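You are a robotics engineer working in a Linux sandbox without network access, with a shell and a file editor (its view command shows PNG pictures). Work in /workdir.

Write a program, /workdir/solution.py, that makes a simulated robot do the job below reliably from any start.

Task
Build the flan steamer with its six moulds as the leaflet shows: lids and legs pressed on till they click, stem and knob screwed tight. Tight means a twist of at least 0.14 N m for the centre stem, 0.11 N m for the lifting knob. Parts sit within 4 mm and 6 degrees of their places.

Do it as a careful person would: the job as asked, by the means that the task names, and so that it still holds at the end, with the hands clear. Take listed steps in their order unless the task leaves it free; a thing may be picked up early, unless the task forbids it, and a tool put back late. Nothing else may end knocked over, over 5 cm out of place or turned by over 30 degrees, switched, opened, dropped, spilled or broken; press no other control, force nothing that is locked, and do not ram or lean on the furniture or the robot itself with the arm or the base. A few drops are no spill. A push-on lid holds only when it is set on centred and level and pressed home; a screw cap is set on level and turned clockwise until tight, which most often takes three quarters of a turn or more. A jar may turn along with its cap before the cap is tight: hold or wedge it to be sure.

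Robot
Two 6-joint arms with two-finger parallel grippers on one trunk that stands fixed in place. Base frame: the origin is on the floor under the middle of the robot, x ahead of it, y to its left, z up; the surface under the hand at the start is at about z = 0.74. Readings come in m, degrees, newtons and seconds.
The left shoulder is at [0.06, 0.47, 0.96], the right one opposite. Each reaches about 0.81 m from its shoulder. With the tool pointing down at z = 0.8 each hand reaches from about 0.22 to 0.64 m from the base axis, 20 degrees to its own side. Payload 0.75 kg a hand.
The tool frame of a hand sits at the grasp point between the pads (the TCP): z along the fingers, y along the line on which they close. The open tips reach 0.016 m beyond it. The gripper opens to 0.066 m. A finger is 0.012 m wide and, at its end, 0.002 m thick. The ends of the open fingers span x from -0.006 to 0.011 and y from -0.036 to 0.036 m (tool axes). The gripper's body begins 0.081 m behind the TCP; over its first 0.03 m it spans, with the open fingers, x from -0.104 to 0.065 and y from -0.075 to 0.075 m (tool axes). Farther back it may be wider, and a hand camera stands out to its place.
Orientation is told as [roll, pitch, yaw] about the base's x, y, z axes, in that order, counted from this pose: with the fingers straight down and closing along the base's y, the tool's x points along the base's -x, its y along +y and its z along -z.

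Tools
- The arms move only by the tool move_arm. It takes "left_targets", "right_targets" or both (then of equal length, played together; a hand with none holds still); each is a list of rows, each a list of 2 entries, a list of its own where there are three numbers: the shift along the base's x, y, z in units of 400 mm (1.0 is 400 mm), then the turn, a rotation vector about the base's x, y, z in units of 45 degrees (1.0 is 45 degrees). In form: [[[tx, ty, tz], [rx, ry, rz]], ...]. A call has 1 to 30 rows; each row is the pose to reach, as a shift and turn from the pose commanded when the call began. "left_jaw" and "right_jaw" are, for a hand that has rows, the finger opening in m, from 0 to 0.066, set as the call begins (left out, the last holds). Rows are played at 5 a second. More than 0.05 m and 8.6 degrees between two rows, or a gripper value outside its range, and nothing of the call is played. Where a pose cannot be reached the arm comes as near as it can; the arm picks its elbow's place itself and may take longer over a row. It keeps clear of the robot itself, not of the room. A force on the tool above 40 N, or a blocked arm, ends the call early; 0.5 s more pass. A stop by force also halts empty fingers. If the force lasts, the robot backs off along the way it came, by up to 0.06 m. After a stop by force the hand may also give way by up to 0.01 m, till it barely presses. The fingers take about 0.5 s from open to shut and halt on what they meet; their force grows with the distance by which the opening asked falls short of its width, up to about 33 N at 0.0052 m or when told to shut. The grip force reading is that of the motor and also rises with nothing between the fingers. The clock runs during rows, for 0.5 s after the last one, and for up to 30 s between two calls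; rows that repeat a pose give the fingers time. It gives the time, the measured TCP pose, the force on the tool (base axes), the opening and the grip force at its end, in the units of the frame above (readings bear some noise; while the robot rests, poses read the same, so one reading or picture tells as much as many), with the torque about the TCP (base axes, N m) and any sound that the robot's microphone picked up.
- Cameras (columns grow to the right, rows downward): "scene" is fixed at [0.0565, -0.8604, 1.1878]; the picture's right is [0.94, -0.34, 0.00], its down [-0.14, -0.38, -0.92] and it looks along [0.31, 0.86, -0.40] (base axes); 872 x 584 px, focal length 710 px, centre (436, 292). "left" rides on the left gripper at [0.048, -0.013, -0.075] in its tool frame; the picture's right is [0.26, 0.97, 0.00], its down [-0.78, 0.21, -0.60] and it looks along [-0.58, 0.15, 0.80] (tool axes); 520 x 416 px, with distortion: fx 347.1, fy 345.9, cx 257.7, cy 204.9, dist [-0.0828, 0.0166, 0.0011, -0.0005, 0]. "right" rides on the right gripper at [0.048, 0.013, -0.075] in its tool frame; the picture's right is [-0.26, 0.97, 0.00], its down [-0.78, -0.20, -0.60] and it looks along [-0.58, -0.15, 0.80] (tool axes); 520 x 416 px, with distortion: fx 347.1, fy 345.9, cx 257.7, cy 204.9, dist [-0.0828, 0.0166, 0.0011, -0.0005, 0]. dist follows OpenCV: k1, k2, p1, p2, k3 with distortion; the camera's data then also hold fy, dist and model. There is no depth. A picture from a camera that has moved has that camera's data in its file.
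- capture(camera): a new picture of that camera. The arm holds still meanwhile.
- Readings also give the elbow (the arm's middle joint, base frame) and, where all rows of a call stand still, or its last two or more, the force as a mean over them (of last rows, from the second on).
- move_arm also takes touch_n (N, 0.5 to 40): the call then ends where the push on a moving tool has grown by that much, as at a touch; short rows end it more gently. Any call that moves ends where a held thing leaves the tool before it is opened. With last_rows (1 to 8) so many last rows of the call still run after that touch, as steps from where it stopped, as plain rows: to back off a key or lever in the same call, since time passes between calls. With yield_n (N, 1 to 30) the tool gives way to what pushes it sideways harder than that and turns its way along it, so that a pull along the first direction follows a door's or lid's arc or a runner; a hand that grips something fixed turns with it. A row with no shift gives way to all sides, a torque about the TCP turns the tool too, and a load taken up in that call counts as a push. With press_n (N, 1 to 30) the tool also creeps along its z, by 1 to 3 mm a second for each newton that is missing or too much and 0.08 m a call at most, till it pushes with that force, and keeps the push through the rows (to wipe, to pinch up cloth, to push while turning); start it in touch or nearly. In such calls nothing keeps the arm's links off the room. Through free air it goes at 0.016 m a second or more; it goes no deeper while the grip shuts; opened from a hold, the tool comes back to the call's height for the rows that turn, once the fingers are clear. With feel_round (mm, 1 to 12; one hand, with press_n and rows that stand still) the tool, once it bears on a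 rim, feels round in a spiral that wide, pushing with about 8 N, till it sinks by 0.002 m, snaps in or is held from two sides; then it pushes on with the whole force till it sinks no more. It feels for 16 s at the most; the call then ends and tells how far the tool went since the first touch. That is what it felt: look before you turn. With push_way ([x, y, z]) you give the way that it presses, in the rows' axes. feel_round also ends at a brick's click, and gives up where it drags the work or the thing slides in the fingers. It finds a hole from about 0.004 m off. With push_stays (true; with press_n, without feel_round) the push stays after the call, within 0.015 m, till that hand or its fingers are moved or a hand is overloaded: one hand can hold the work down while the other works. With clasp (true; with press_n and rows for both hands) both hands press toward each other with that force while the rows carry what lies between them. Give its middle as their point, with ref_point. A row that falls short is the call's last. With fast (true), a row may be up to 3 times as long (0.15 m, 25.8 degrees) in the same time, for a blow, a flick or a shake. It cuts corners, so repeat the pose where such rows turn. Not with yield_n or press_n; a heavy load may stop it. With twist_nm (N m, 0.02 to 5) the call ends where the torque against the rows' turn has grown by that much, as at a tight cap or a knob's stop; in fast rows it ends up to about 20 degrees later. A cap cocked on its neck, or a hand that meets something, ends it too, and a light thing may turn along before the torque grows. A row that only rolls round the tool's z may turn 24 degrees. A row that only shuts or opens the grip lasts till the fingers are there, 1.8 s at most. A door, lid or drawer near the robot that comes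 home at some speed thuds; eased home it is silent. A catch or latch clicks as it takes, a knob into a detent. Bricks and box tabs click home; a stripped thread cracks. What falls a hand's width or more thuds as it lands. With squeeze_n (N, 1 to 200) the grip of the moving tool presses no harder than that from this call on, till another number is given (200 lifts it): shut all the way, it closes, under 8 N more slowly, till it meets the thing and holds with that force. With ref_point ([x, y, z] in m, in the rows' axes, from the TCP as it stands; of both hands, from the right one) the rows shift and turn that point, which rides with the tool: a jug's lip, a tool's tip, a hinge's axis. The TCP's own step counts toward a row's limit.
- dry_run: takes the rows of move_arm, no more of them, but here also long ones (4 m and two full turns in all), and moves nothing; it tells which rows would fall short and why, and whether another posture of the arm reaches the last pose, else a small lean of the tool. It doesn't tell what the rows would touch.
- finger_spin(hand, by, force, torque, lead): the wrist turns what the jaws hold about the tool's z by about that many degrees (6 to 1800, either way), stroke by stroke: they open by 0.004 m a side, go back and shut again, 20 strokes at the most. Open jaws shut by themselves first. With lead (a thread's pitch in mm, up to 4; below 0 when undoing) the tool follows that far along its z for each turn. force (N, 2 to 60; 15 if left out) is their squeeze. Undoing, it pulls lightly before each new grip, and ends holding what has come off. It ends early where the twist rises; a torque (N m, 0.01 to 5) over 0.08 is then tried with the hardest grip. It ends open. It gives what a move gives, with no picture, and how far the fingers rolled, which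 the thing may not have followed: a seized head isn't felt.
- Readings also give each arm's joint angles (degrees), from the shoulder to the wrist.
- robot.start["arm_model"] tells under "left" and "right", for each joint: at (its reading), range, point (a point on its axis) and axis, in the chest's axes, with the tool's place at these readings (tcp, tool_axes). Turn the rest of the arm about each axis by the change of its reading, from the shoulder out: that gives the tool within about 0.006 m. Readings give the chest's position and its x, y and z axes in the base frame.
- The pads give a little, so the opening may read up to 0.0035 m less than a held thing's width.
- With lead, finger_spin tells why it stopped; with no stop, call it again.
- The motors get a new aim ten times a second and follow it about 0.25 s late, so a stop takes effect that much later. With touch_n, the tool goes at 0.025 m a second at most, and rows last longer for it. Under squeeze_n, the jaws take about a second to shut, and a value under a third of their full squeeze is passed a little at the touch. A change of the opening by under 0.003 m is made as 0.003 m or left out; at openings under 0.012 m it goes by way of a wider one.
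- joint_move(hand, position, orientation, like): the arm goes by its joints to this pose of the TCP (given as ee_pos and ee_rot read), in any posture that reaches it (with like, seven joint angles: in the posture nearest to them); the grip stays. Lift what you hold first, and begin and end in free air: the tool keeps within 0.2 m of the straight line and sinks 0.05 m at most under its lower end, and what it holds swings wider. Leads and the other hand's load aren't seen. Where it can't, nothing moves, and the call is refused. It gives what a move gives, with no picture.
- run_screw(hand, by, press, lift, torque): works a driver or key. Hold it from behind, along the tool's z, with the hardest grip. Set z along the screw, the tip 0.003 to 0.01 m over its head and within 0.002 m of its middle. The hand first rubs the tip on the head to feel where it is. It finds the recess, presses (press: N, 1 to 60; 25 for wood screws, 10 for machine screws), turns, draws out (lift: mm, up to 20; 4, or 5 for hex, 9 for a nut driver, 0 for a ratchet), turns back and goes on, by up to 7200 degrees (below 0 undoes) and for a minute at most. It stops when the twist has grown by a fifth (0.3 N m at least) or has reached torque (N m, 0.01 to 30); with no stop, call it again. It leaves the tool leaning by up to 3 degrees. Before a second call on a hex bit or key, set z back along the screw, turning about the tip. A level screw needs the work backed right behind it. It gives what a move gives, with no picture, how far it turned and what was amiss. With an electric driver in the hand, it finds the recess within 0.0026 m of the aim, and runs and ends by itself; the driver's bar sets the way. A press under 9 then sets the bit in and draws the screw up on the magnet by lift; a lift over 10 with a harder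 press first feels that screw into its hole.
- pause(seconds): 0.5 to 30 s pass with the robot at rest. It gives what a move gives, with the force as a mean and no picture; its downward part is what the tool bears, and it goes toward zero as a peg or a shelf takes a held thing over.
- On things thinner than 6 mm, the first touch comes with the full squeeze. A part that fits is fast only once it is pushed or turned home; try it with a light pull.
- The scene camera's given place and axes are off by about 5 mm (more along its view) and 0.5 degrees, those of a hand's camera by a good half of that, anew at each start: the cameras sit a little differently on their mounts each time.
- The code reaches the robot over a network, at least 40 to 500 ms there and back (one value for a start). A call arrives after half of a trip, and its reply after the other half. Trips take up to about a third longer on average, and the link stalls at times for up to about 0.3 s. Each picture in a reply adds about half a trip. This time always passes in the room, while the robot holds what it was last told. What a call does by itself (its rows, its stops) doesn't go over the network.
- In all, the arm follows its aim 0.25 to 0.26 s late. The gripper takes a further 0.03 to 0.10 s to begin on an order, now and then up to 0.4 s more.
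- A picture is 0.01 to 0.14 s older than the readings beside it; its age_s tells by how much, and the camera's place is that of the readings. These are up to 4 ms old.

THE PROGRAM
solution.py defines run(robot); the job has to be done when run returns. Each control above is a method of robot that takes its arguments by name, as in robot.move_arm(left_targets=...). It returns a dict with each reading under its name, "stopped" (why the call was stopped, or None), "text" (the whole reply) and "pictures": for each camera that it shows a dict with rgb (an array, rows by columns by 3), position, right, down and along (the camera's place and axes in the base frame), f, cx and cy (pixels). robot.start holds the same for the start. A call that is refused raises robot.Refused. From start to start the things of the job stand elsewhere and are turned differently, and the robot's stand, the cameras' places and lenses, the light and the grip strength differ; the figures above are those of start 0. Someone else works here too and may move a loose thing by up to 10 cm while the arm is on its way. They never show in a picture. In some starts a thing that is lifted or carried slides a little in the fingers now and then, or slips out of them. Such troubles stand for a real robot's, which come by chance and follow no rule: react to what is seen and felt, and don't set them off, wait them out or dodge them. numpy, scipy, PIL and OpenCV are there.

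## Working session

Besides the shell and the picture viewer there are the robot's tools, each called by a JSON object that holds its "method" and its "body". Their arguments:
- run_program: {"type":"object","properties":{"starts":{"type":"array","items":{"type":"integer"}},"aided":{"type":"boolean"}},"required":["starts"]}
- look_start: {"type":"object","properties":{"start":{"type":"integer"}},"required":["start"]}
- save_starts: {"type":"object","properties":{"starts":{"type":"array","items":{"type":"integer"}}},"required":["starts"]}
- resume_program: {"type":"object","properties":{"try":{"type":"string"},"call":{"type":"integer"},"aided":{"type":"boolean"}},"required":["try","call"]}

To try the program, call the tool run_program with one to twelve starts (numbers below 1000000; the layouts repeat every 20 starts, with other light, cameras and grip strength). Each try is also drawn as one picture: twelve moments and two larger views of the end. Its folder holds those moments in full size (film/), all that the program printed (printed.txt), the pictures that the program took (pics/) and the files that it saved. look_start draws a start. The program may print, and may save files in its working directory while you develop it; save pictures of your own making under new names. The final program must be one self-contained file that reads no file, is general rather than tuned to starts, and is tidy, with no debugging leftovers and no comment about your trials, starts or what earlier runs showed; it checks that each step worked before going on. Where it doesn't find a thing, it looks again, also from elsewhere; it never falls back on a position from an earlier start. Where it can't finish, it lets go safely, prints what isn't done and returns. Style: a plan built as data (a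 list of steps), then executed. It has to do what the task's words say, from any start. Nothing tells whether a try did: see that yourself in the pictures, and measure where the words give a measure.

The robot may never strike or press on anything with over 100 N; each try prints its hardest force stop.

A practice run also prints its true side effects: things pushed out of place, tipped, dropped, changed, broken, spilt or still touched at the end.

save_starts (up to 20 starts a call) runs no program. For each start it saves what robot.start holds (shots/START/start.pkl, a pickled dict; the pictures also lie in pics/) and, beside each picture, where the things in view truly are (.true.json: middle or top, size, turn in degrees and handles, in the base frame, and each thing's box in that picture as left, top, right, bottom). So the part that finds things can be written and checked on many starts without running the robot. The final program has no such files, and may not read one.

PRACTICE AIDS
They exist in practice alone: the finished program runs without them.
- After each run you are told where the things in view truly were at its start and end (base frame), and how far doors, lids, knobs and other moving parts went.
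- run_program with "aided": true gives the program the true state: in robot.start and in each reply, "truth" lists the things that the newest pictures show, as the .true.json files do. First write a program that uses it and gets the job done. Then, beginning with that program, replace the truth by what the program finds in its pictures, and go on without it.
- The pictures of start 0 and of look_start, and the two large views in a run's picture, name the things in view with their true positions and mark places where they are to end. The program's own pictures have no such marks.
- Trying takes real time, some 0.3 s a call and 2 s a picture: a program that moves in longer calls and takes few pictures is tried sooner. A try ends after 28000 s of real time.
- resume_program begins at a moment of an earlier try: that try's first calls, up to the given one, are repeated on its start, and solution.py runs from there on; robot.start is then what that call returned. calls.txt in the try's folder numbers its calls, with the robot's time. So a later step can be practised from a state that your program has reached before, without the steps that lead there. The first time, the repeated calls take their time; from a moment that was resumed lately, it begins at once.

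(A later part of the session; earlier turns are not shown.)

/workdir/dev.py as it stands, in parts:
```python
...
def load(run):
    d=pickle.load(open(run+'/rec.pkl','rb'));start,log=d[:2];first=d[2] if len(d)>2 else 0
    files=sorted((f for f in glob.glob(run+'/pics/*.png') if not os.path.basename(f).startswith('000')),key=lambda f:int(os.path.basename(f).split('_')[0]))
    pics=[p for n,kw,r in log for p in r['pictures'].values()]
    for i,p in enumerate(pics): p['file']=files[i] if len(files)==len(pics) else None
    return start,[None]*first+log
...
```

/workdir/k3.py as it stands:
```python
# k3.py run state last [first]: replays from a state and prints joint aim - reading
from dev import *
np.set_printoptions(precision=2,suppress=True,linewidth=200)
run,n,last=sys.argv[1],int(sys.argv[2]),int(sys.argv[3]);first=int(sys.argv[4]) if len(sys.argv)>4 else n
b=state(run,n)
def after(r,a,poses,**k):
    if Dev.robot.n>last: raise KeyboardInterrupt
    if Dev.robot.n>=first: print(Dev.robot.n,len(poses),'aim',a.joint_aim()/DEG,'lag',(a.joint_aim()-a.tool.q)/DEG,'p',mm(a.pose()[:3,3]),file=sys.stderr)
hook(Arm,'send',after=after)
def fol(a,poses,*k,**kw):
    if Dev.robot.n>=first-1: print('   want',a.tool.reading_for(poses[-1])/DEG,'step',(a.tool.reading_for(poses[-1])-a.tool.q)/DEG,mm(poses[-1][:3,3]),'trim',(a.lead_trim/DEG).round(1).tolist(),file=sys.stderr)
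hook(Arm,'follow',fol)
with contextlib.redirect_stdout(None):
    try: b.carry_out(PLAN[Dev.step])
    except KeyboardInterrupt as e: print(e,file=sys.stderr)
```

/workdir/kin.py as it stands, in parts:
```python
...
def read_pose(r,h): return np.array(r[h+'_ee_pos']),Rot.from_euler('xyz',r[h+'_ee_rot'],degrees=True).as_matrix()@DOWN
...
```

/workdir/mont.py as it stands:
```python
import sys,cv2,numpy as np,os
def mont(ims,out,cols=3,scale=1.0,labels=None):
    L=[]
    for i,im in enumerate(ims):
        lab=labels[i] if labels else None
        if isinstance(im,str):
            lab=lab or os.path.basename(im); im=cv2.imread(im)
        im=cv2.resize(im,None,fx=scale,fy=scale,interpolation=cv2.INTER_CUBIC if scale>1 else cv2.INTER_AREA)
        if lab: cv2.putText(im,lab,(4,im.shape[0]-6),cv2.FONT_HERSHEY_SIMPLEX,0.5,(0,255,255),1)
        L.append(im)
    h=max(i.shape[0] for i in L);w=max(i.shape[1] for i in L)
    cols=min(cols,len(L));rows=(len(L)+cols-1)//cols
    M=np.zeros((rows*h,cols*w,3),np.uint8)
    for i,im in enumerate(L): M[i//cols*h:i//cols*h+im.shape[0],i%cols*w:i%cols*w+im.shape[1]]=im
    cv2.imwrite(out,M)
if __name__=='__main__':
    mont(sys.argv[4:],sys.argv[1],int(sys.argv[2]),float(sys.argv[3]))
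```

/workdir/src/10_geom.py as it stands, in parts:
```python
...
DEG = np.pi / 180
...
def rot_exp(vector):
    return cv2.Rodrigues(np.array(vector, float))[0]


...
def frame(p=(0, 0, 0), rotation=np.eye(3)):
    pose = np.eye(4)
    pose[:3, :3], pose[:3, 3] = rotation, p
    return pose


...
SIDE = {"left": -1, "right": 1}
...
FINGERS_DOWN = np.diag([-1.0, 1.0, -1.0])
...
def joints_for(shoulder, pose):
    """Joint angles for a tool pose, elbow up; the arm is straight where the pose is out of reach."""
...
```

```bash
cd /workdir; python k3.py runs/031_start48 800 833 816 2>&1 | cut -c1-200 | sed -E 's/ +/ /g'
```

```text
 want [59.07 45.15 42.82 -2.43 85.39 6.96] step [ 0.15 -1.43 6.32 0.02 -4.79 0.88] [365.5 27.5 943.4] trim [[-0.0, -0.2, 0.1, 0.1, -0.0, -0.0], [-0.0, -0.1, 0.3, 0.1, -0.1, -0.1]]
816 5 aim [59.16 41.95 43.09 -2.3 85.14 7.06] lag [ 0.06 -3.7 1.18 0.42 -0.48 0.19] p [367.1 28.9 943.7]
 want [59.14 45. 43.34 -2.59 84.99 7.02] step [ 0.06 -0.63 1.3 0.11 -0.56 0.18] [365.1 27.4 942.3] trim [[-0.0, -0.2, 0.1, 0.1, -0.0, -0.0], [-0.0, -0.1, 0.3, 0.1, -0.1, -0.1]]
818 3 aim [59.23 41.8 43.61 -2.38 84.74 7.12] lag [ 0.01 -3.7 1.01 0.34 -0.45 0.12] p [365.7 28.9 941.5]
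 want [59.14 45.01 43.34 -2.59 84.99 7.02] step [-0.08 -0.49 0.74 0.14 -0.19 0.02] [365.1 27.4 942.3] trim [[-0.0, -0.2, 0.1, 0.1, -0.1, -0.0], [-0.1, -0.1, 0.3, 0.1, -0.1, -0.1]]
819 3 aim [59. 41.76 43.64 -2.35 84.68 7.05] lag [-0.23 -3.77 1.2 0.37 -0.63 0.05] p [365.7 29. 942. ]
 want [59.14 45.01 43.34 -2.58 84.99 7.02] step [-0.09 -0.53 0.9 0.14 -0.32 0.02] [365.1 27.4 942.3] trim [[-0.0, -0.3, 0.0, 0.0, -0.2, -0.0], [-0.0, -0.1, 0.3, 0.1, -0.1, -0.0]]
820 3 aim [58.97 41.73 43.65 -2.33 84.62 7.05] lag [-0.17 -3.83 1.79 0.41 -1.04 0.15] p [366.8 29.1 944.8]
 want [59.14 45.01 43.34 -2.58 84.99 7.02] step [-0. -0.55 1.47 0.15 -0.66 0.12] [365.1 27.4 942.3] trim [[-0.0, -0.3, 0.0, 0.0, -0.2, -0.0], [-0.0, -0.0, 0.3, 0.2, -0.0, -0.0]]
821 3 aim [59.04 41.71 43.67 -2.31 84.57 7.17] lag [-0.07 -3.73 2.03 0.33 -1.32 0.31] p [366.7 29.1 947.3]
 want [59.14 45.01 43.34 -2.58 85. 7.02] step [ 0.02 -0.43 1.71 0.06 -0.89 0.16] [365.1 27.4 942.3] trim [[-0.0, -0.3, 0.0, 0.0, -0.2, -0.0], [-0.0, -0.0, 0.3, 0.1, -0.0, 0.0]]
822 3 aim [59.04 41.69 43.68 -2.33 84.54 7.23] lag [ 0.02 -3.68 1.74 0.27 -0.7 0.35] p [368. 29.8 946.5]
 want [59.14 45.01 43.34 -2.58 85. 7.02] step [ 0.11 -0.37 1.4 0.01 -0.24 0.13] [365.1 27.4 942.3] trim [[-0.0, -0.3, 0.0, 0.0, -0.3, -0.0], [-0.0, -0.0, 0.3, 0.1, -0.0, 0.1]]
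823 3 aim [59.25 41.68 43.69 -2.45 84.51 7.27] lag [ 0.2 -3.55 0.81 0.11 -0.13 0.43] p [367.2 29.2 942.9]
 want [59.14 44.96 45.15 -2.59 83.25 7.06] step [ 0.09 -0.27 2.27 -0.02 -1.4 0.22] [365.1 27.4 933.3] trim [[-0.0, -0.3, 0.0, 0.0, -0.1, -0.0], [0.0, -0.0, 0.3, 0.1, -0.0, 0.1]]
824 29 aim [59.28 41.64 45.5 -2.39 82.91 7.36] lag [ 0.04 -3. 1.07 0.29 -0.68 0.47] p [365.2 29. 940.5]
 want [59.14 44.93 43.24 -2.64 85.11 7.01] step [-0.07 0.42 -1.43 0.03 1.67 0.12] [365.2 27.2 943.5] trim [[-0.0, -0.3, 0.0, 0.0, -0.1, -0.0], [0.0, -0.0, 0.3, 0.1, -0.0, 0.1]]
826 3 aim [59. 44.46 42.42 -2.44 85.3 7.3 ] lag [-0.12 -1.37 0.56 0.27 -0.38 0.32] p [366.8 28.9 941.9]
 want [59.16 44.87 43.55 -2.68 84.85 7.05] step [ 0.07 -0.72 1.19 0.03 -0.52 0.02] [365.2 27.1 942.5] trim [[-0.0, -0.3, 0.0, 0.0, -0.1, -0.0], [0.0, -0.0, 0.3, 0.1, -0.0, 0.1]]
828 3 aim [59.3 41.55 43.9 -2.48 84.52 7.21] lag [ 0.16 -3.87 1.01 0.36 -0.37 0.16] p [366.7 28.4 940.7]
 want [59.16 44.87 43.55 -2.68 84.86 7.05] step [ 0.01 -0.54 0.66 0.16 -0.03 -0. ] [365.2 27.1 942.5] trim [[-0.0, -0.3, 0.0, 0.0, -0.1, -0.0], [0.0, -0.0, 0.3, 0.1, -0.0, 0.1]]
829 3 aim [59.22 41.54 43.91 -2.45 84.54 7.21] lag [ 0.1 -3.68 0.75 0.39 -0.28 0.17] p [366.6 27.8 941.2]
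 want [59.16 44.87 43.55 -2.68 84.86 7.05] step [ 0.03 -0.35 0.39 0.16 0.04 0.02] [365.2 27.1 942.5] trim [[-0.0, -0.3, 0.0, 0.0, -0.1, -0.0], [0.0, -0.0, 0.3, 0.1, -0.0, 0.1]]
830 3 aim [59.3 41.53 43.91 -2.42 85.05 7.18] lag [ 0.21 -3.47 0.47 0.31 0.31 0.18] p [366.3 27.3 941.8]
 want [59.16 44.87 43.55 -2.68 84.86 7.05] step [ 0.07 -0.13 0.11 0.05 0.12 0.06] [365.2 27.1 942.5] trim [[-0.0, -0.3, 0.0, 0.0, -0.0, -0.0], [0.0, -0.0, 0.3, 0.1, 0.0, 0.0]]
831 2 aim [59.32 41.57 43.86 -2.44 85.09 7.28] lag [ 0.21 -3.25 0.17 0.28 0.22 0.27] p [365.4 26.4 942.2]
 want [59.16 44.87 43.55 -2.68 84.86 7.05] step [ 0.04 0.06 -0.14 0.03 -0.01 0.04] [365.2 27.1 942.5] trim [[-0.0, -0.2, 0.0, 0.0, -0.0, -0.0], [0.0, -0.0, 0.2, 0.1, 0.0, 0.1]]
832 3 aim [59.33 44.42 42.72 -2.46 84.97 7.28] lag [ 0.19 -0.97 0.12 0.3 -0.01 0.26] p [366.9 29. 942.6]
 want [59.16 44.87 43.55 -2.68 84.86 7.05] step [ 0.02 -0.52 0.95 0.08 -0.12 0.03] [365.2 27.1 942.5] trim [[-0.0, -0.2, 0.1, 0.0, -0.0, -0.0], [0.0, -0.1, 0.1, 0.1, 0.0, 0.0]]
833 3 aim [59.23 41.71 43.7 -2.46 84.62 7.28] lag [ 0.11 -3.71 1.2 0.21 -0.42 0.28] p [366.8 29.2 942.8]
 want [59.16 44.83 45.35 -2.69 83.11 7.1 ] step [ 0.04 -0.59 2.85 -0.03 -1.93 0.1 ] [365.2 27.1 933.5] trim [[-0.0, -0.2, 0.1, 0.0, -0.1, -0.0], [0.0, -0.1, 0.2, 0.1, 0.0, 0.1]]
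```

```bash
cd /workdir; cat > dr.py <<'E'
"""lag of the joints behind the aim, over time"""
from dev import *
np.set_printoptions(precision=2,suppress=True,linewidth=200)
def lags(run):
    s,L=load(run);out=[]
    aim={h:read_pose(s,h) for h in SIDE};sh={h:np.array(s['arm_model'][h]['point'][1])+s['chest position'] for h in SIDE}
    for i,e in enumerate(L):
        n,k,r=e
        if n=='joint_move':
            h=k['hand'];aim[h]=frame(k['position'],Rotation.from_euler('xyz',k['orientation'],degrees=True).as_matrix()@FINGERS_DOWN);out.append((i+1,h,None,None,None,None));continue
        if n!='move_arm': continue
        h='left' if 'left_targets' in k else 'right';a,b=k[h+'_targets'][-1]
        aim[h]=frame(aim[h][:3,3]+np.array(a)*.4,rot_exp(np.array(b)*45*DEG)@aim[h][:3,:3])
        if r['stopped']: continue
        q=joints_for(sh[h],read_pose(r,h));out.append((i+1,h,(joints_for(sh[h],aim[h])-q)/DEG,q/DEG,aim[h],r))
    return out
if __name__=='__main__':
  for run in sys.argv[1:]:
    o=lags(run);print(run,'resets',[(i,h[0]) for i,h,l,*_ in o if l is None])
    for h in ('right',):
        R=[(i,l) for i,hh,l,*_ in o if hh==h and l is not None]
        for j in range(0,len(R),45):
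            c=np.array([l for i,l in R[j:j+45]]);print(' ',h[0],R[j][0],'mean',c.mean(0),'sd',c.std(0))
E
python dr.py runs/031_start48 runs/031_start47
```

```text
runs/031_start48 resets [(1, 'r'), (4, 'l'), (631, 'l')]
  r 2 mean [-0.01 -0.98 -0.16 -0.01 -0.09  0.02] sd [0.18 1.17 0.52 0.16 0.31 0.24]
  r 218 mean [ 0.01 -0.96 -0.44  0.05  0.07 -0.03] sd [0.11 1.34 0.57 0.15 0.48 0.21]
  r 277 mean [ 0.05 -0.19 -0.53 -0.    0.27  0.07] sd [0.09 1.61 0.8  0.09 0.43 0.16]
  r 328 mean [ 0.04 -1.32 -0.17 -0.04 -0.07  0.14] sd [0.09 1.5  0.59 0.11 0.34 0.19]
  r 386 mean [ 0.06 -2.07  0.13  0.04 -0.34  0.18] sd [0.14 1.23 0.85 0.17 0.52 0.14]
  r 454 mean [ 0.1  -1.97  0.13 -0.02 -0.36  0.1 ] sd [0.14 1.18 0.71 0.12 0.44 0.22]
  r 518 mean [ 0.06 -1.93  0.1   0.04 -0.38  0.07] sd [0.12 1.4  0.99 0.14 0.58 0.22]
  r 578 mean [-0.02 -1.59  0.32  0.19 -0.06 -0.09] sd [0.18 1.29 0.68 0.22 0.36 0.23]
  r 785 mean [ 0.01 -2.52  0.82  0.23 -0.32  0.04] sd [0.14 1.29 0.55 0.11 0.34 0.24]
  r 840 mean [ 0.03 -2.64  0.71  0.29 -0.35  0.02] sd [0.12 1.06 0.6  0.13 0.39 0.2 ]
  r 900 mean [-0.03 -2.59  0.58  0.31 -0.23 -0.11] sd [0.14 1.01 0.56 0.15 0.39 0.28]
  r 958 mean [ 0.06 -2.98  0.69  0.35 -0.13  0.07] sd [0.14 0.88 0.55 0.11 0.41 0.2 ]
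  r 1015 mean [ 0.11 -2.65  0.77  0.32 -0.38  0.02] sd [0.11 1.13 0.57 0.19 0.37 0.24]
  r 1073 mean [ 0.09 -2.58  0.55  0.39 -0.2  -0.04] sd [0.16 1.14 0.66 0.22 0.39 0.37]
  r 1131 mean [ 0.1  -2.34  0.32  0.31 -0.05  0.04] sd [0.11 1.13 0.56 0.11 0.37 0.2 ]
  r 1189 mean [ 0.07 -2.6   0.51  0.27 -0.14  0.01] sd [0.13 1.06 0.59 0.16 0.43 0.28]
  r 1248 mean [ 0.08 -2.93  0.86  0.27 -0.4   0.07] sd [0.07 0.89 0.49 0.16 0.4  0.23]
  r 1304 mean [ 0.1  -2.56  0.73  0.26 -0.31  0.1 ] sd [0.13 1.11 0.53 0.2  0.36 0.25]
  r 1364 mean [ 0.16 -2.61  0.63  0.23 -0.26  0.11] sd [0.15 1.14 0.57 0.18 0.36 0.2 ]
  r 1422 mean [ 0.18 -2.8   0.81  0.26 -0.31  0.14] sd [0.11 1.09 0.58 0.16 0.42 0.22]
  r 1479 mean [ 0.14 -2.16  0.43  0.3  -0.11  0.07] sd [0.11 1.31 0.69 0.15 0.4  0.24]
  r 1542 mean [ 0.13 -2.37  0.26  0.33  0.03  0.1 ] sd [0.12 1.14 0.69 0.18 0.43 0.34]
  r 1602 mean [ 0.17 -2.31  0.38  0.27 -0.12  0.07] sd [0.13 1.09 0.54 0.23 0.37 0.27]
  r 1659 mean [ 0.15 -2.65  0.67  0.24 -0.24  0.25] sd [0.15 1.13 0.58 0.12 0.42 0.29]
runs/031_start47 resets [(1, 'r'), (4, 'l'), (356, 'r'), (589, 'r')]
  r 2 mean [ 0.02 -1.05 -0.28  0.03 -0.02  0.05] sd [0.17 1.16 0.38 0.17 0.23 0.27]
  r 169 mean [ 0.01 -1.06 -0.25 -0.01 -0.06  0.02] sd [0.15 1.13 0.38 0.16 0.31 0.18]
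  r 228 mean [-0.02 -0.35 -0.01  0.05 -0.   -0.09] sd [0.11 1.61 0.39 0.11 0.24 0.2 ]
  r 281 mean [ 0.01 -0.9  -0.35  0.04 -0.   -0.06] sd [0.07 1.   0.36 0.11 0.25 0.24]
  r 341 mean [ 0.02 -0.26 -0.05  0.02  0.15  0.24] sd [0.07 1.19 0.44 0.09 0.2  0.59]
  r 484 mean [ 0.03 -0.75 -0.34  0.05  0.13  0.  ] sd [0.13 0.98 0.43 0.18 0.24 0.37]
  r 570 mean [-0.   -0.46 -0.06  0.07  0.13  0.2 ] sd [0.07 1.12 0.47 0.08 0.15 0.53]
```

```bash
cd /workdir; sed -n 818,820p runs/031_start48/calls.txt | cut -c1-400; cat > dr2.py <<'E'
from dr import *
import dr
def drift(run,dec):
    s,L=load(run);out={h:[] for h in SIDE}
    aim={h:read_pose(s,h) for h in SIDE};sh={h:np.array(s['arm_model'][h]['point'][1])+s['chest position'] for h in SIDE}
    for i,(n,k,r) in enumerate(L):
        if n=='joint_move':
            h=k['hand'];aim[h]=frame(k['position'],Rotation.from_euler('xyz',k['orientation'],degrees=True).as_matrix()@FINGERS_DOWN);continue
        if n!='move_arm': continue
        h='left' if 'left_targets' in k else 'right';a,b=np.round(k[h+'_targets'][-1],dec)
        aim[h]=frame(aim[h][:3,3]+np.array(a)*.4,rot_exp(np.array(b)*45*DEG)@aim[h][:3,:3])
        if not r['stopped']: out[h].append((joints_for(sh[h],aim[h])-joints_for(sh[h],read_pose(r,h)))/DEG)
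    c=np.array(out['right']);return np.array([c[j:j+80].mean(0) for j in range(0,len(c),80)])
for dec in (9,4,3):
    d=drift(sys.argv[1],dec);print(dec,'J1',d[:,0],'\n  J3',d[:,2],'\n  J4',d[:,3])
E
python dr2.py runs/031_start48; python dr2.py runs/031_start58
```

```text
818 1508.0 s move_arm
819 1509.2 s move_arm
820 1510.4 s move_arm
9 J1 [-0.    0.04  0.08  0.06 -0.02  0.01  0.05  0.1   0.09  0.08  0.17  0.13  0.16  0.14] 
  J3 [-0.23 -0.44  0.11 -0.02  0.63  0.7   0.6   0.62  0.45  0.79  0.76  0.44  0.35  0.66] 
  J4 [ 0.01  0.   -0.01  0.03  0.21  0.28  0.35  0.36  0.28  0.25  0.26  0.32  0.27  0.24]
4 J1 [-0.01  0.03  0.06  0.04 -0.06 -0.03  0.01  0.06  0.05  0.04  0.12  0.06  0.09  0.09] 
  J3 [-0.16 -0.32  0.32  0.3   0.89  1.05  0.85  0.92  0.78  1.17  1.23  0.86  0.73  0.95] 
  J4 [ 0.01  0.   -0.02  0.02  0.21  0.27  0.32  0.32  0.25  0.21  0.24  0.31  0.28  0.23]
3 J1 [ 0.01  0.09  0.21  0.35  0.18  0.23  0.2   0.14  0.03 -0.12  0.02  0.11  0.32  0.37] 
  J3 [0.05 0.62 1.99 2.12 2.67 4.29 4.2  5.41 5.45 4.74 5.   4.25 5.37 4.93] 
  J4 [ 0.01 -0.11 -0.23 -0.25  0.02 -0.01 -0.01  0.26  0.34  0.32  0.51  0.57  0.43  0.33]
9 J1 [-0.03  0.01 -0.01 -0.04 -0.01 -0.01  0.08] 
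  J3 [-0.11 -0.32 -0.01 -0.05 -0.14 -0.59 -0.51] 
  J4 [ 0.01 -0.    0.01 -0.04 -0.05  0.03  0.02]
4 J1 [-0.03 -0.01 -0.02 -0.05 -0.02 -0.01  0.09] 
  J3 [-0.03 -0.18  0.35  0.33  0.11 -0.6  -0.49] 
  J4 [ 0.01  0.01  0.03 -0.01 -0.01  0.03  0.02]
3 J1 [-0.06 -0.02 -0.15 -0.22 -0.23 -0.1   0.02] 
  J3 [-0.44 -0.81 -1.16  0.66  1.13 -1.03 -1.7 ] 
  J4 [ 0.   -0.07  0.03 -0.14 -0.12  0.18  0.08]
```

```bash
cd /workdir; ls; wc -l src/*; cat build.sh
```

```text
__pycache__
a1.py
a2.py
a3.py
build.sh
dev.py
dr.py
dr2.py
ed.py
ex
exp.py
explib.py
f1.py
f2.py
g1.py
g2.py
g3.py
g4.py
g5.py
g6.py
g7.py
h1.py
h2.py
h3.py
k1.py
k2.py
k3.py
k4.py
k5.py
k6.py
k7.py
k8.py
kin.py
l1.py
mon.sh
mont.py
old
p1.py
pics
plot.py
runs
s1.py
s2.py
s3.py
shots
show.py
sl.py
solution.py
src
st.py
start0
tmp
tw.py
vis0.py
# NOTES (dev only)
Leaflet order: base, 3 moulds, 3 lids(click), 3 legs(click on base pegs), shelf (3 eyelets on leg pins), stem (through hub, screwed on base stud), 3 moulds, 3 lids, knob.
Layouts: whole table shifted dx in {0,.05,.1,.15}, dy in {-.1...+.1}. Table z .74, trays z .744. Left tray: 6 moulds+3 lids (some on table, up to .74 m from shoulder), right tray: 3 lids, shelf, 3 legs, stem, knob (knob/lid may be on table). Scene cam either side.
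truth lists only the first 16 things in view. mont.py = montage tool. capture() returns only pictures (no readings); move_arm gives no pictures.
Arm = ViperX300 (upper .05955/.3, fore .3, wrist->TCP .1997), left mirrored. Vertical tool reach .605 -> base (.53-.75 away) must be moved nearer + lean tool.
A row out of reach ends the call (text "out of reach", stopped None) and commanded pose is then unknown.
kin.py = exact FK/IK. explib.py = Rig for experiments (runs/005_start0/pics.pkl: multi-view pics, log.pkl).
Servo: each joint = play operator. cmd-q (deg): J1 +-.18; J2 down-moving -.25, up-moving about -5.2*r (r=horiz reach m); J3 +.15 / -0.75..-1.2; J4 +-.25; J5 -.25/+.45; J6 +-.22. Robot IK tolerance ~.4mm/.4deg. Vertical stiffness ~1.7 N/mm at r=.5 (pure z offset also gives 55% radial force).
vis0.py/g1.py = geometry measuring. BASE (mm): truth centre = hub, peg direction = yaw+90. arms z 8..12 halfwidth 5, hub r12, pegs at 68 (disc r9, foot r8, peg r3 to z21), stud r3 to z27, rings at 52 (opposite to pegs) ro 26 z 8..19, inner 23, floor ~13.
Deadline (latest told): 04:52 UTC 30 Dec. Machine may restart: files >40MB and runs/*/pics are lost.
True vs read pose: constant joint offsets (up to 3.5deg, TCP pos err small) + small flex + camera mount (~3mm) explain to .5mm/.15deg -> self-calibrate with EKF.
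DESIGN: src/*.py concatenated by build.sh. One EKF (arm offsets/flex/mount/play + 6dof parts, parent = world/hand/part), edge-model fitting. Move base near table edge first; lean tool outward about closing axis when out of reach; relay far moulds.
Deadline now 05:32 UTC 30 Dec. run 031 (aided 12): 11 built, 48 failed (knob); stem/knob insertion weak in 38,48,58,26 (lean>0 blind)
  139 src/10_geom.py
  124 src/20_shapes.py
  351 src/30_vision.py
   98 src/35_finding.py
  198 src/40_arm.py
  158 src/50_room.py
  178 src/60_planning.py
  547 src/70_job.py
  112 src/90_dev.py
 1905 total
#!/bin/bash
# build.sh [experiment file]: dev build; without argument the final build
cd /workdir
if [ -z "$1" ]; then cat $(ls src/*.py | grep -v 90_dev) > solution.py; else cat src/*.py "$@" > solution.py; fi
python -m py_compile solution.py && wc -l solution.py
```

```bash
cd /workdir; cat src/40_arm.py
```

```text
# ---------------------------------------------------------------- the arms

OPEN = 0.066
HEAVY = 1.4  # load on the shoulder, in kg m, that it lifts with ease
STIFFNESS = np.array([2.4, 5.0, 5.0, 2.4, 2.4, 1.0]) / DEG
LEAD = DEG * np.array([[-0.13, -0.45, -0.35, -0.12, -0.22, -0.18], [0.13, 0.42, 0.2, 0.12, 0.2, 0.18]])
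LEAD_PER_LOAD = DEG * np.array([[0, -2.28, -0.88, 0, 0, 0], [0, -0.77, -0.33, 0, 0, 0]])


class Trouble(Exception):
    """A step did not go as planned."""


class DeadEnd(Exception):
    """Trying again would not help."""


def read_pose(reply, hand):
    turn = Rotation.from_euler("xyz", reply[hand + "_ee_rot"], degrees=True).as_matrix()
    return frame(reply[hand + "_ee_pos"], turn @ FINGERS_DOWN)


def line(a, b, step, angle=7.5 * DEG):
    """Poses on the straight way from a to b, b included."""
    turn = rot_log(b[:3, :3] @ a[:3, :3].T)
    n = max(1, int(np.ceil(max(norm(b[:3, 3] - a[:3, 3]) / step, norm(turn) / angle))))
    return [frame(a[:3, 3] + k / n * (b - a)[:3, 3], rot_exp(k / n * turn) @ a[:3, :3]) for k in range(1, n + 1)]


class Arm:
    """Moves one hand to true poses, leading each joint by its friction and sag."""

    def __init__(self, robot, belief, hand):
        start = robot.start
        self.robot, self.belief, self.hand = robot, belief, hand
        self.shoulder = np.array(start["arm_model"][hand]["point"][1]) + start["chest position"]
        self.tool = Tool(belief, self.shoulder)
        self.camera = Node(belief, self.tool, np.eye(4), spread(2.5, 3.0, 0.25, 0.25))
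        self.aim = read_pose(start, hand)
        self.lead_trim = np.zeros((2, 6))
        self.load = None
        self.clicks = 0
        self.note(start)

    def note(self, reply):
        self.reading = reading = read_pose(reply, self.hand)
        self.width = reply[self.hand + "_grip_width"]
        self.push = reply[self.hand + "_force"][2]
        self.twist = -reading[:3, 2] @ reply[self.hand + "_moment"]
        self.tool.read(reading)

    def ask(self, control, **arguments):
        """Calls the robot, and counts the clicks that it heard meanwhile."""
        try:
            reply = getattr(self.robot, control)(**arguments)
        except self.robot.Refused as refusal:
            raise Trouble(f"{control} was refused: {refusal}") from None
        self.clicks += any(row.startswith("heard") and ("snap" in row or "click" in row)
                           for row in reply["text"].splitlines())
        return reply

    def pose(self):
        return self.tool.pose()

    def distance(self, point):
        return norm((point - self.shoulder)[..., :2])

    def has_dropped(self):
        return self.load is not None and self.width < 0.5 * HOLDS[self.load.kind].width * MM

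    def burden(self, q, part):
        """The load on the joints with a part in the hand."""
        return self.tool.load(q, HOLDS[part.kind].weight if part else 0)

    def lead(self, q):
        """How far the aim must be from each joint for it to move down (row 0) or up (row 1)."""
        return self.lead_trim + LEAD + LEAD_PER_LOAD * self.burden(q, self.load)

    def joint_aim(self):
        return joints_for(self.shoulder, self.aim)

    def aim_to_push(self, force, over=None):
        """The joint aim that pushes down with about this force, along the plumb line through a reading."""
        over = self.reading if over is None else over
        q = joints_for(self.shoulder, shifted(over, (self.reading - over)[2, 3] * UP))
        pose, axes, points = forward(self.shoulder, q)
        bend = force * (axes * cross(pose[:3, 3] - points, -UP)).sum(1) / STIFFNESS
        low, high = self.lead(q)
        return q + np.clip((low + high) / 2 + 3 * bend, low, high) + bend

    def take_aim(self):
        """Gives the arm an absolute aim where it is, so that the aim is known again."""
        pose = forward(self.shoulder, self.aim_to_push(0))[0]
        angles = Rotation.from_matrix(pose[:3, :3] @ FINGERS_DOWN).as_euler("xyz", degrees=True)
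        self.aim = forward(self.shoulder, self.tool.q)[0]
        with contextlib.suppress(Trouble):
            self.note(self.ask("joint_move", hand=self.hand, position=pose[:3, 3].tolist(), orientation=angles.tolist()))
            self.aim = pose

    def send(self, poses, **options):
        """Plays commanded poses as rows. Gives False if the robot stopped early."""
        for first in range(0, len(poses), 30):
            batch = poses[first:first + 30]
            options[self.hand + "_targets"] = [[((p - self.aim)[:3, 3] / 0.4).tolist(),
                                                (rot_log(p[:3, :3] @ self.aim[:3, :3].T) / (45 * DEG)).tolist()]
                                               for p in batch]
            reply = self.ask("move_arm", **options)
            self.note(reply)
            self.aim = batch[-1]
            if reply["stopped"] or "out of reach" in reply["text"]:
                self.take_aim()
                return False
        return True

    def play(self, aims, **options):
        poses = [self.aim]
        for aim in aims:
            poses += line(poses[-1], forward(self.shoulder, aim)[0], 0.048, 8.3 * DEG)
        return self.send(poses[1:], **options)

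    def bear_down(self, force, rows=3, over=None):
        return self.play(np.linspace(self.joint_aim(), self.aim_to_push(force, over), rows + 1)[1:])

    def roll(self, by, step, rest=0, **options):
        """Turns the last joint alone."""
        poses = [self.aim @ frame(rotation=rot_z(a)) for a in np.linspace(0, by, 1 + int(np.ceil(abs(by) / step)))[1:]]
        return self.send(poses + poses[-1:] * rest, **options)

    def set_jaw(self, opening, rows=2):
        self.play([self.aim_to_push(0)] * rows, **{self.hand + "_jaw": float(min(opening, OPEN))})

    def follow(self, poses, rest=1, free=True, **options):
        """Takes the tool through true poses, one a row. In free air it learns from where it comes to rest."""
        path = [self.tool.q]
        for q in map(self.tool.reading_for, poses):
            # Under a heavy load the shoulder jams if its aim runs far ahead.
            climb = np.interp(self.burden(path[-1], self.load)[1], (1.2, 1.32, HEAVY, 1.5), (7, 2, 0.7, 0.3)) * DEG
            path += list(np.linspace(path[-1], q, 2 + int(max(0, path[-1][1] - q[1]) / climb))[1:])
        aims, at, bias, way = [], self.tool.q, self.joint_aim() - self.tool.q, np.zeros(6)
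        for q in path[1:]:
            low, high = self.lead(q)
            moving = np.abs(q - at) > 0.025 * DEG
            way = np.where(moving, np.sign(q - at), way)
            lead = np.select([way > 0, way < 0], [high, low], np.clip(bias, 0.75 * low + 0.25 * high, 0.25 * low + 0.75 * high))
            if not aims and np.abs(lead - bias).max() > 0.3 * DEG:
                aims.append(at + bias + 0.8 * (lead - bias))
            at = np.where(moving, q, at)
            aims.append(at + lead)
        done = self.play(aims + aims[-1:] * rest, **options)
        if self.has_dropped() or not done:
            raise Trouble("a part slipped out" if self.has_dropped() else "a move was stopped")
        if free:
            miss = np.clip(path[-1] - self.tool.q, -0.25 * DEG, 0.25 * DEG)
            self.lead_trim = 0.75 * self.lead_trim + 0.35 * miss * [way < 0, way > 0]

    def go(self, pose, step=0.02, **options):
        """A straight move of the tool."""
        self.follow(line(self.pose(), pose, step), **options)

    def settle(self, pose, point, within, free=True):
        """Moves to a pose again and again till a point of the tool is this near to its place."""
        for _ in range(6):
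            miss = apply(self.pose(), point) - apply(pose, point)
            if norm(miss[:2]) < within and abs(miss[2]) < 1.5 * MM:
                return
            self.go(pose, 0.01, free=free)

    def finger_corners(self):
        spans = np.array([[[0, self.width / 2, 0]], [[0, -self.width / 2, 0]]])
        return (FINGERS + spans) * (1, SIDE[self.hand], 1)

    def picture(self):
        return self.ask("capture", camera=self.hand)["pictures"][self.hand]

    def look(self):
        """A new view from the hand's camera, without the fingers."""
        view = View(self.picture(), self.camera, self.width).recalled()
        for corners in self.finger_corners():
            outer = corners[0] + 0.6 * (corners[0] - corners[1])
            for piece in (np.vstack([corners[:4], outer, corners[-2:]]), corners[3:]):
                hull = cv2.convexHull(view.project(piece, self.camera.relative()).round().astype(np.int32))
                cv2.fillConvexPoly(view.clear, hull, 0)
                cv2.polylines(view.clear, [hull], True, 0, 9)
        return view

    def find_camera(self):
        """Learns where the camera sits from the outline of the open fingers; tells if they were seen."""
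        picture = self.picture()
        self.camera.local = inverse(self.reading) @ picture_pose(picture)
        points, tangents = [], []
        for corners in self.finger_corners():
            for a, b, n in zip(corners, corners[1:], (30, 6, 40)):
                points.append(a + np.linspace(0.1, 0.9, n)[:, None] * (b - a))
                tangents.append(np.tile((b - a) / norm(b - a), (n, 1)))
        lines = np.vstack(points), np.vstack(tangents), np.ones(152)
        return fit_outlines(View(picture, self.camera, self.width), lambda: {self.tool: lines}, 0.8, 40) > 0.8
```

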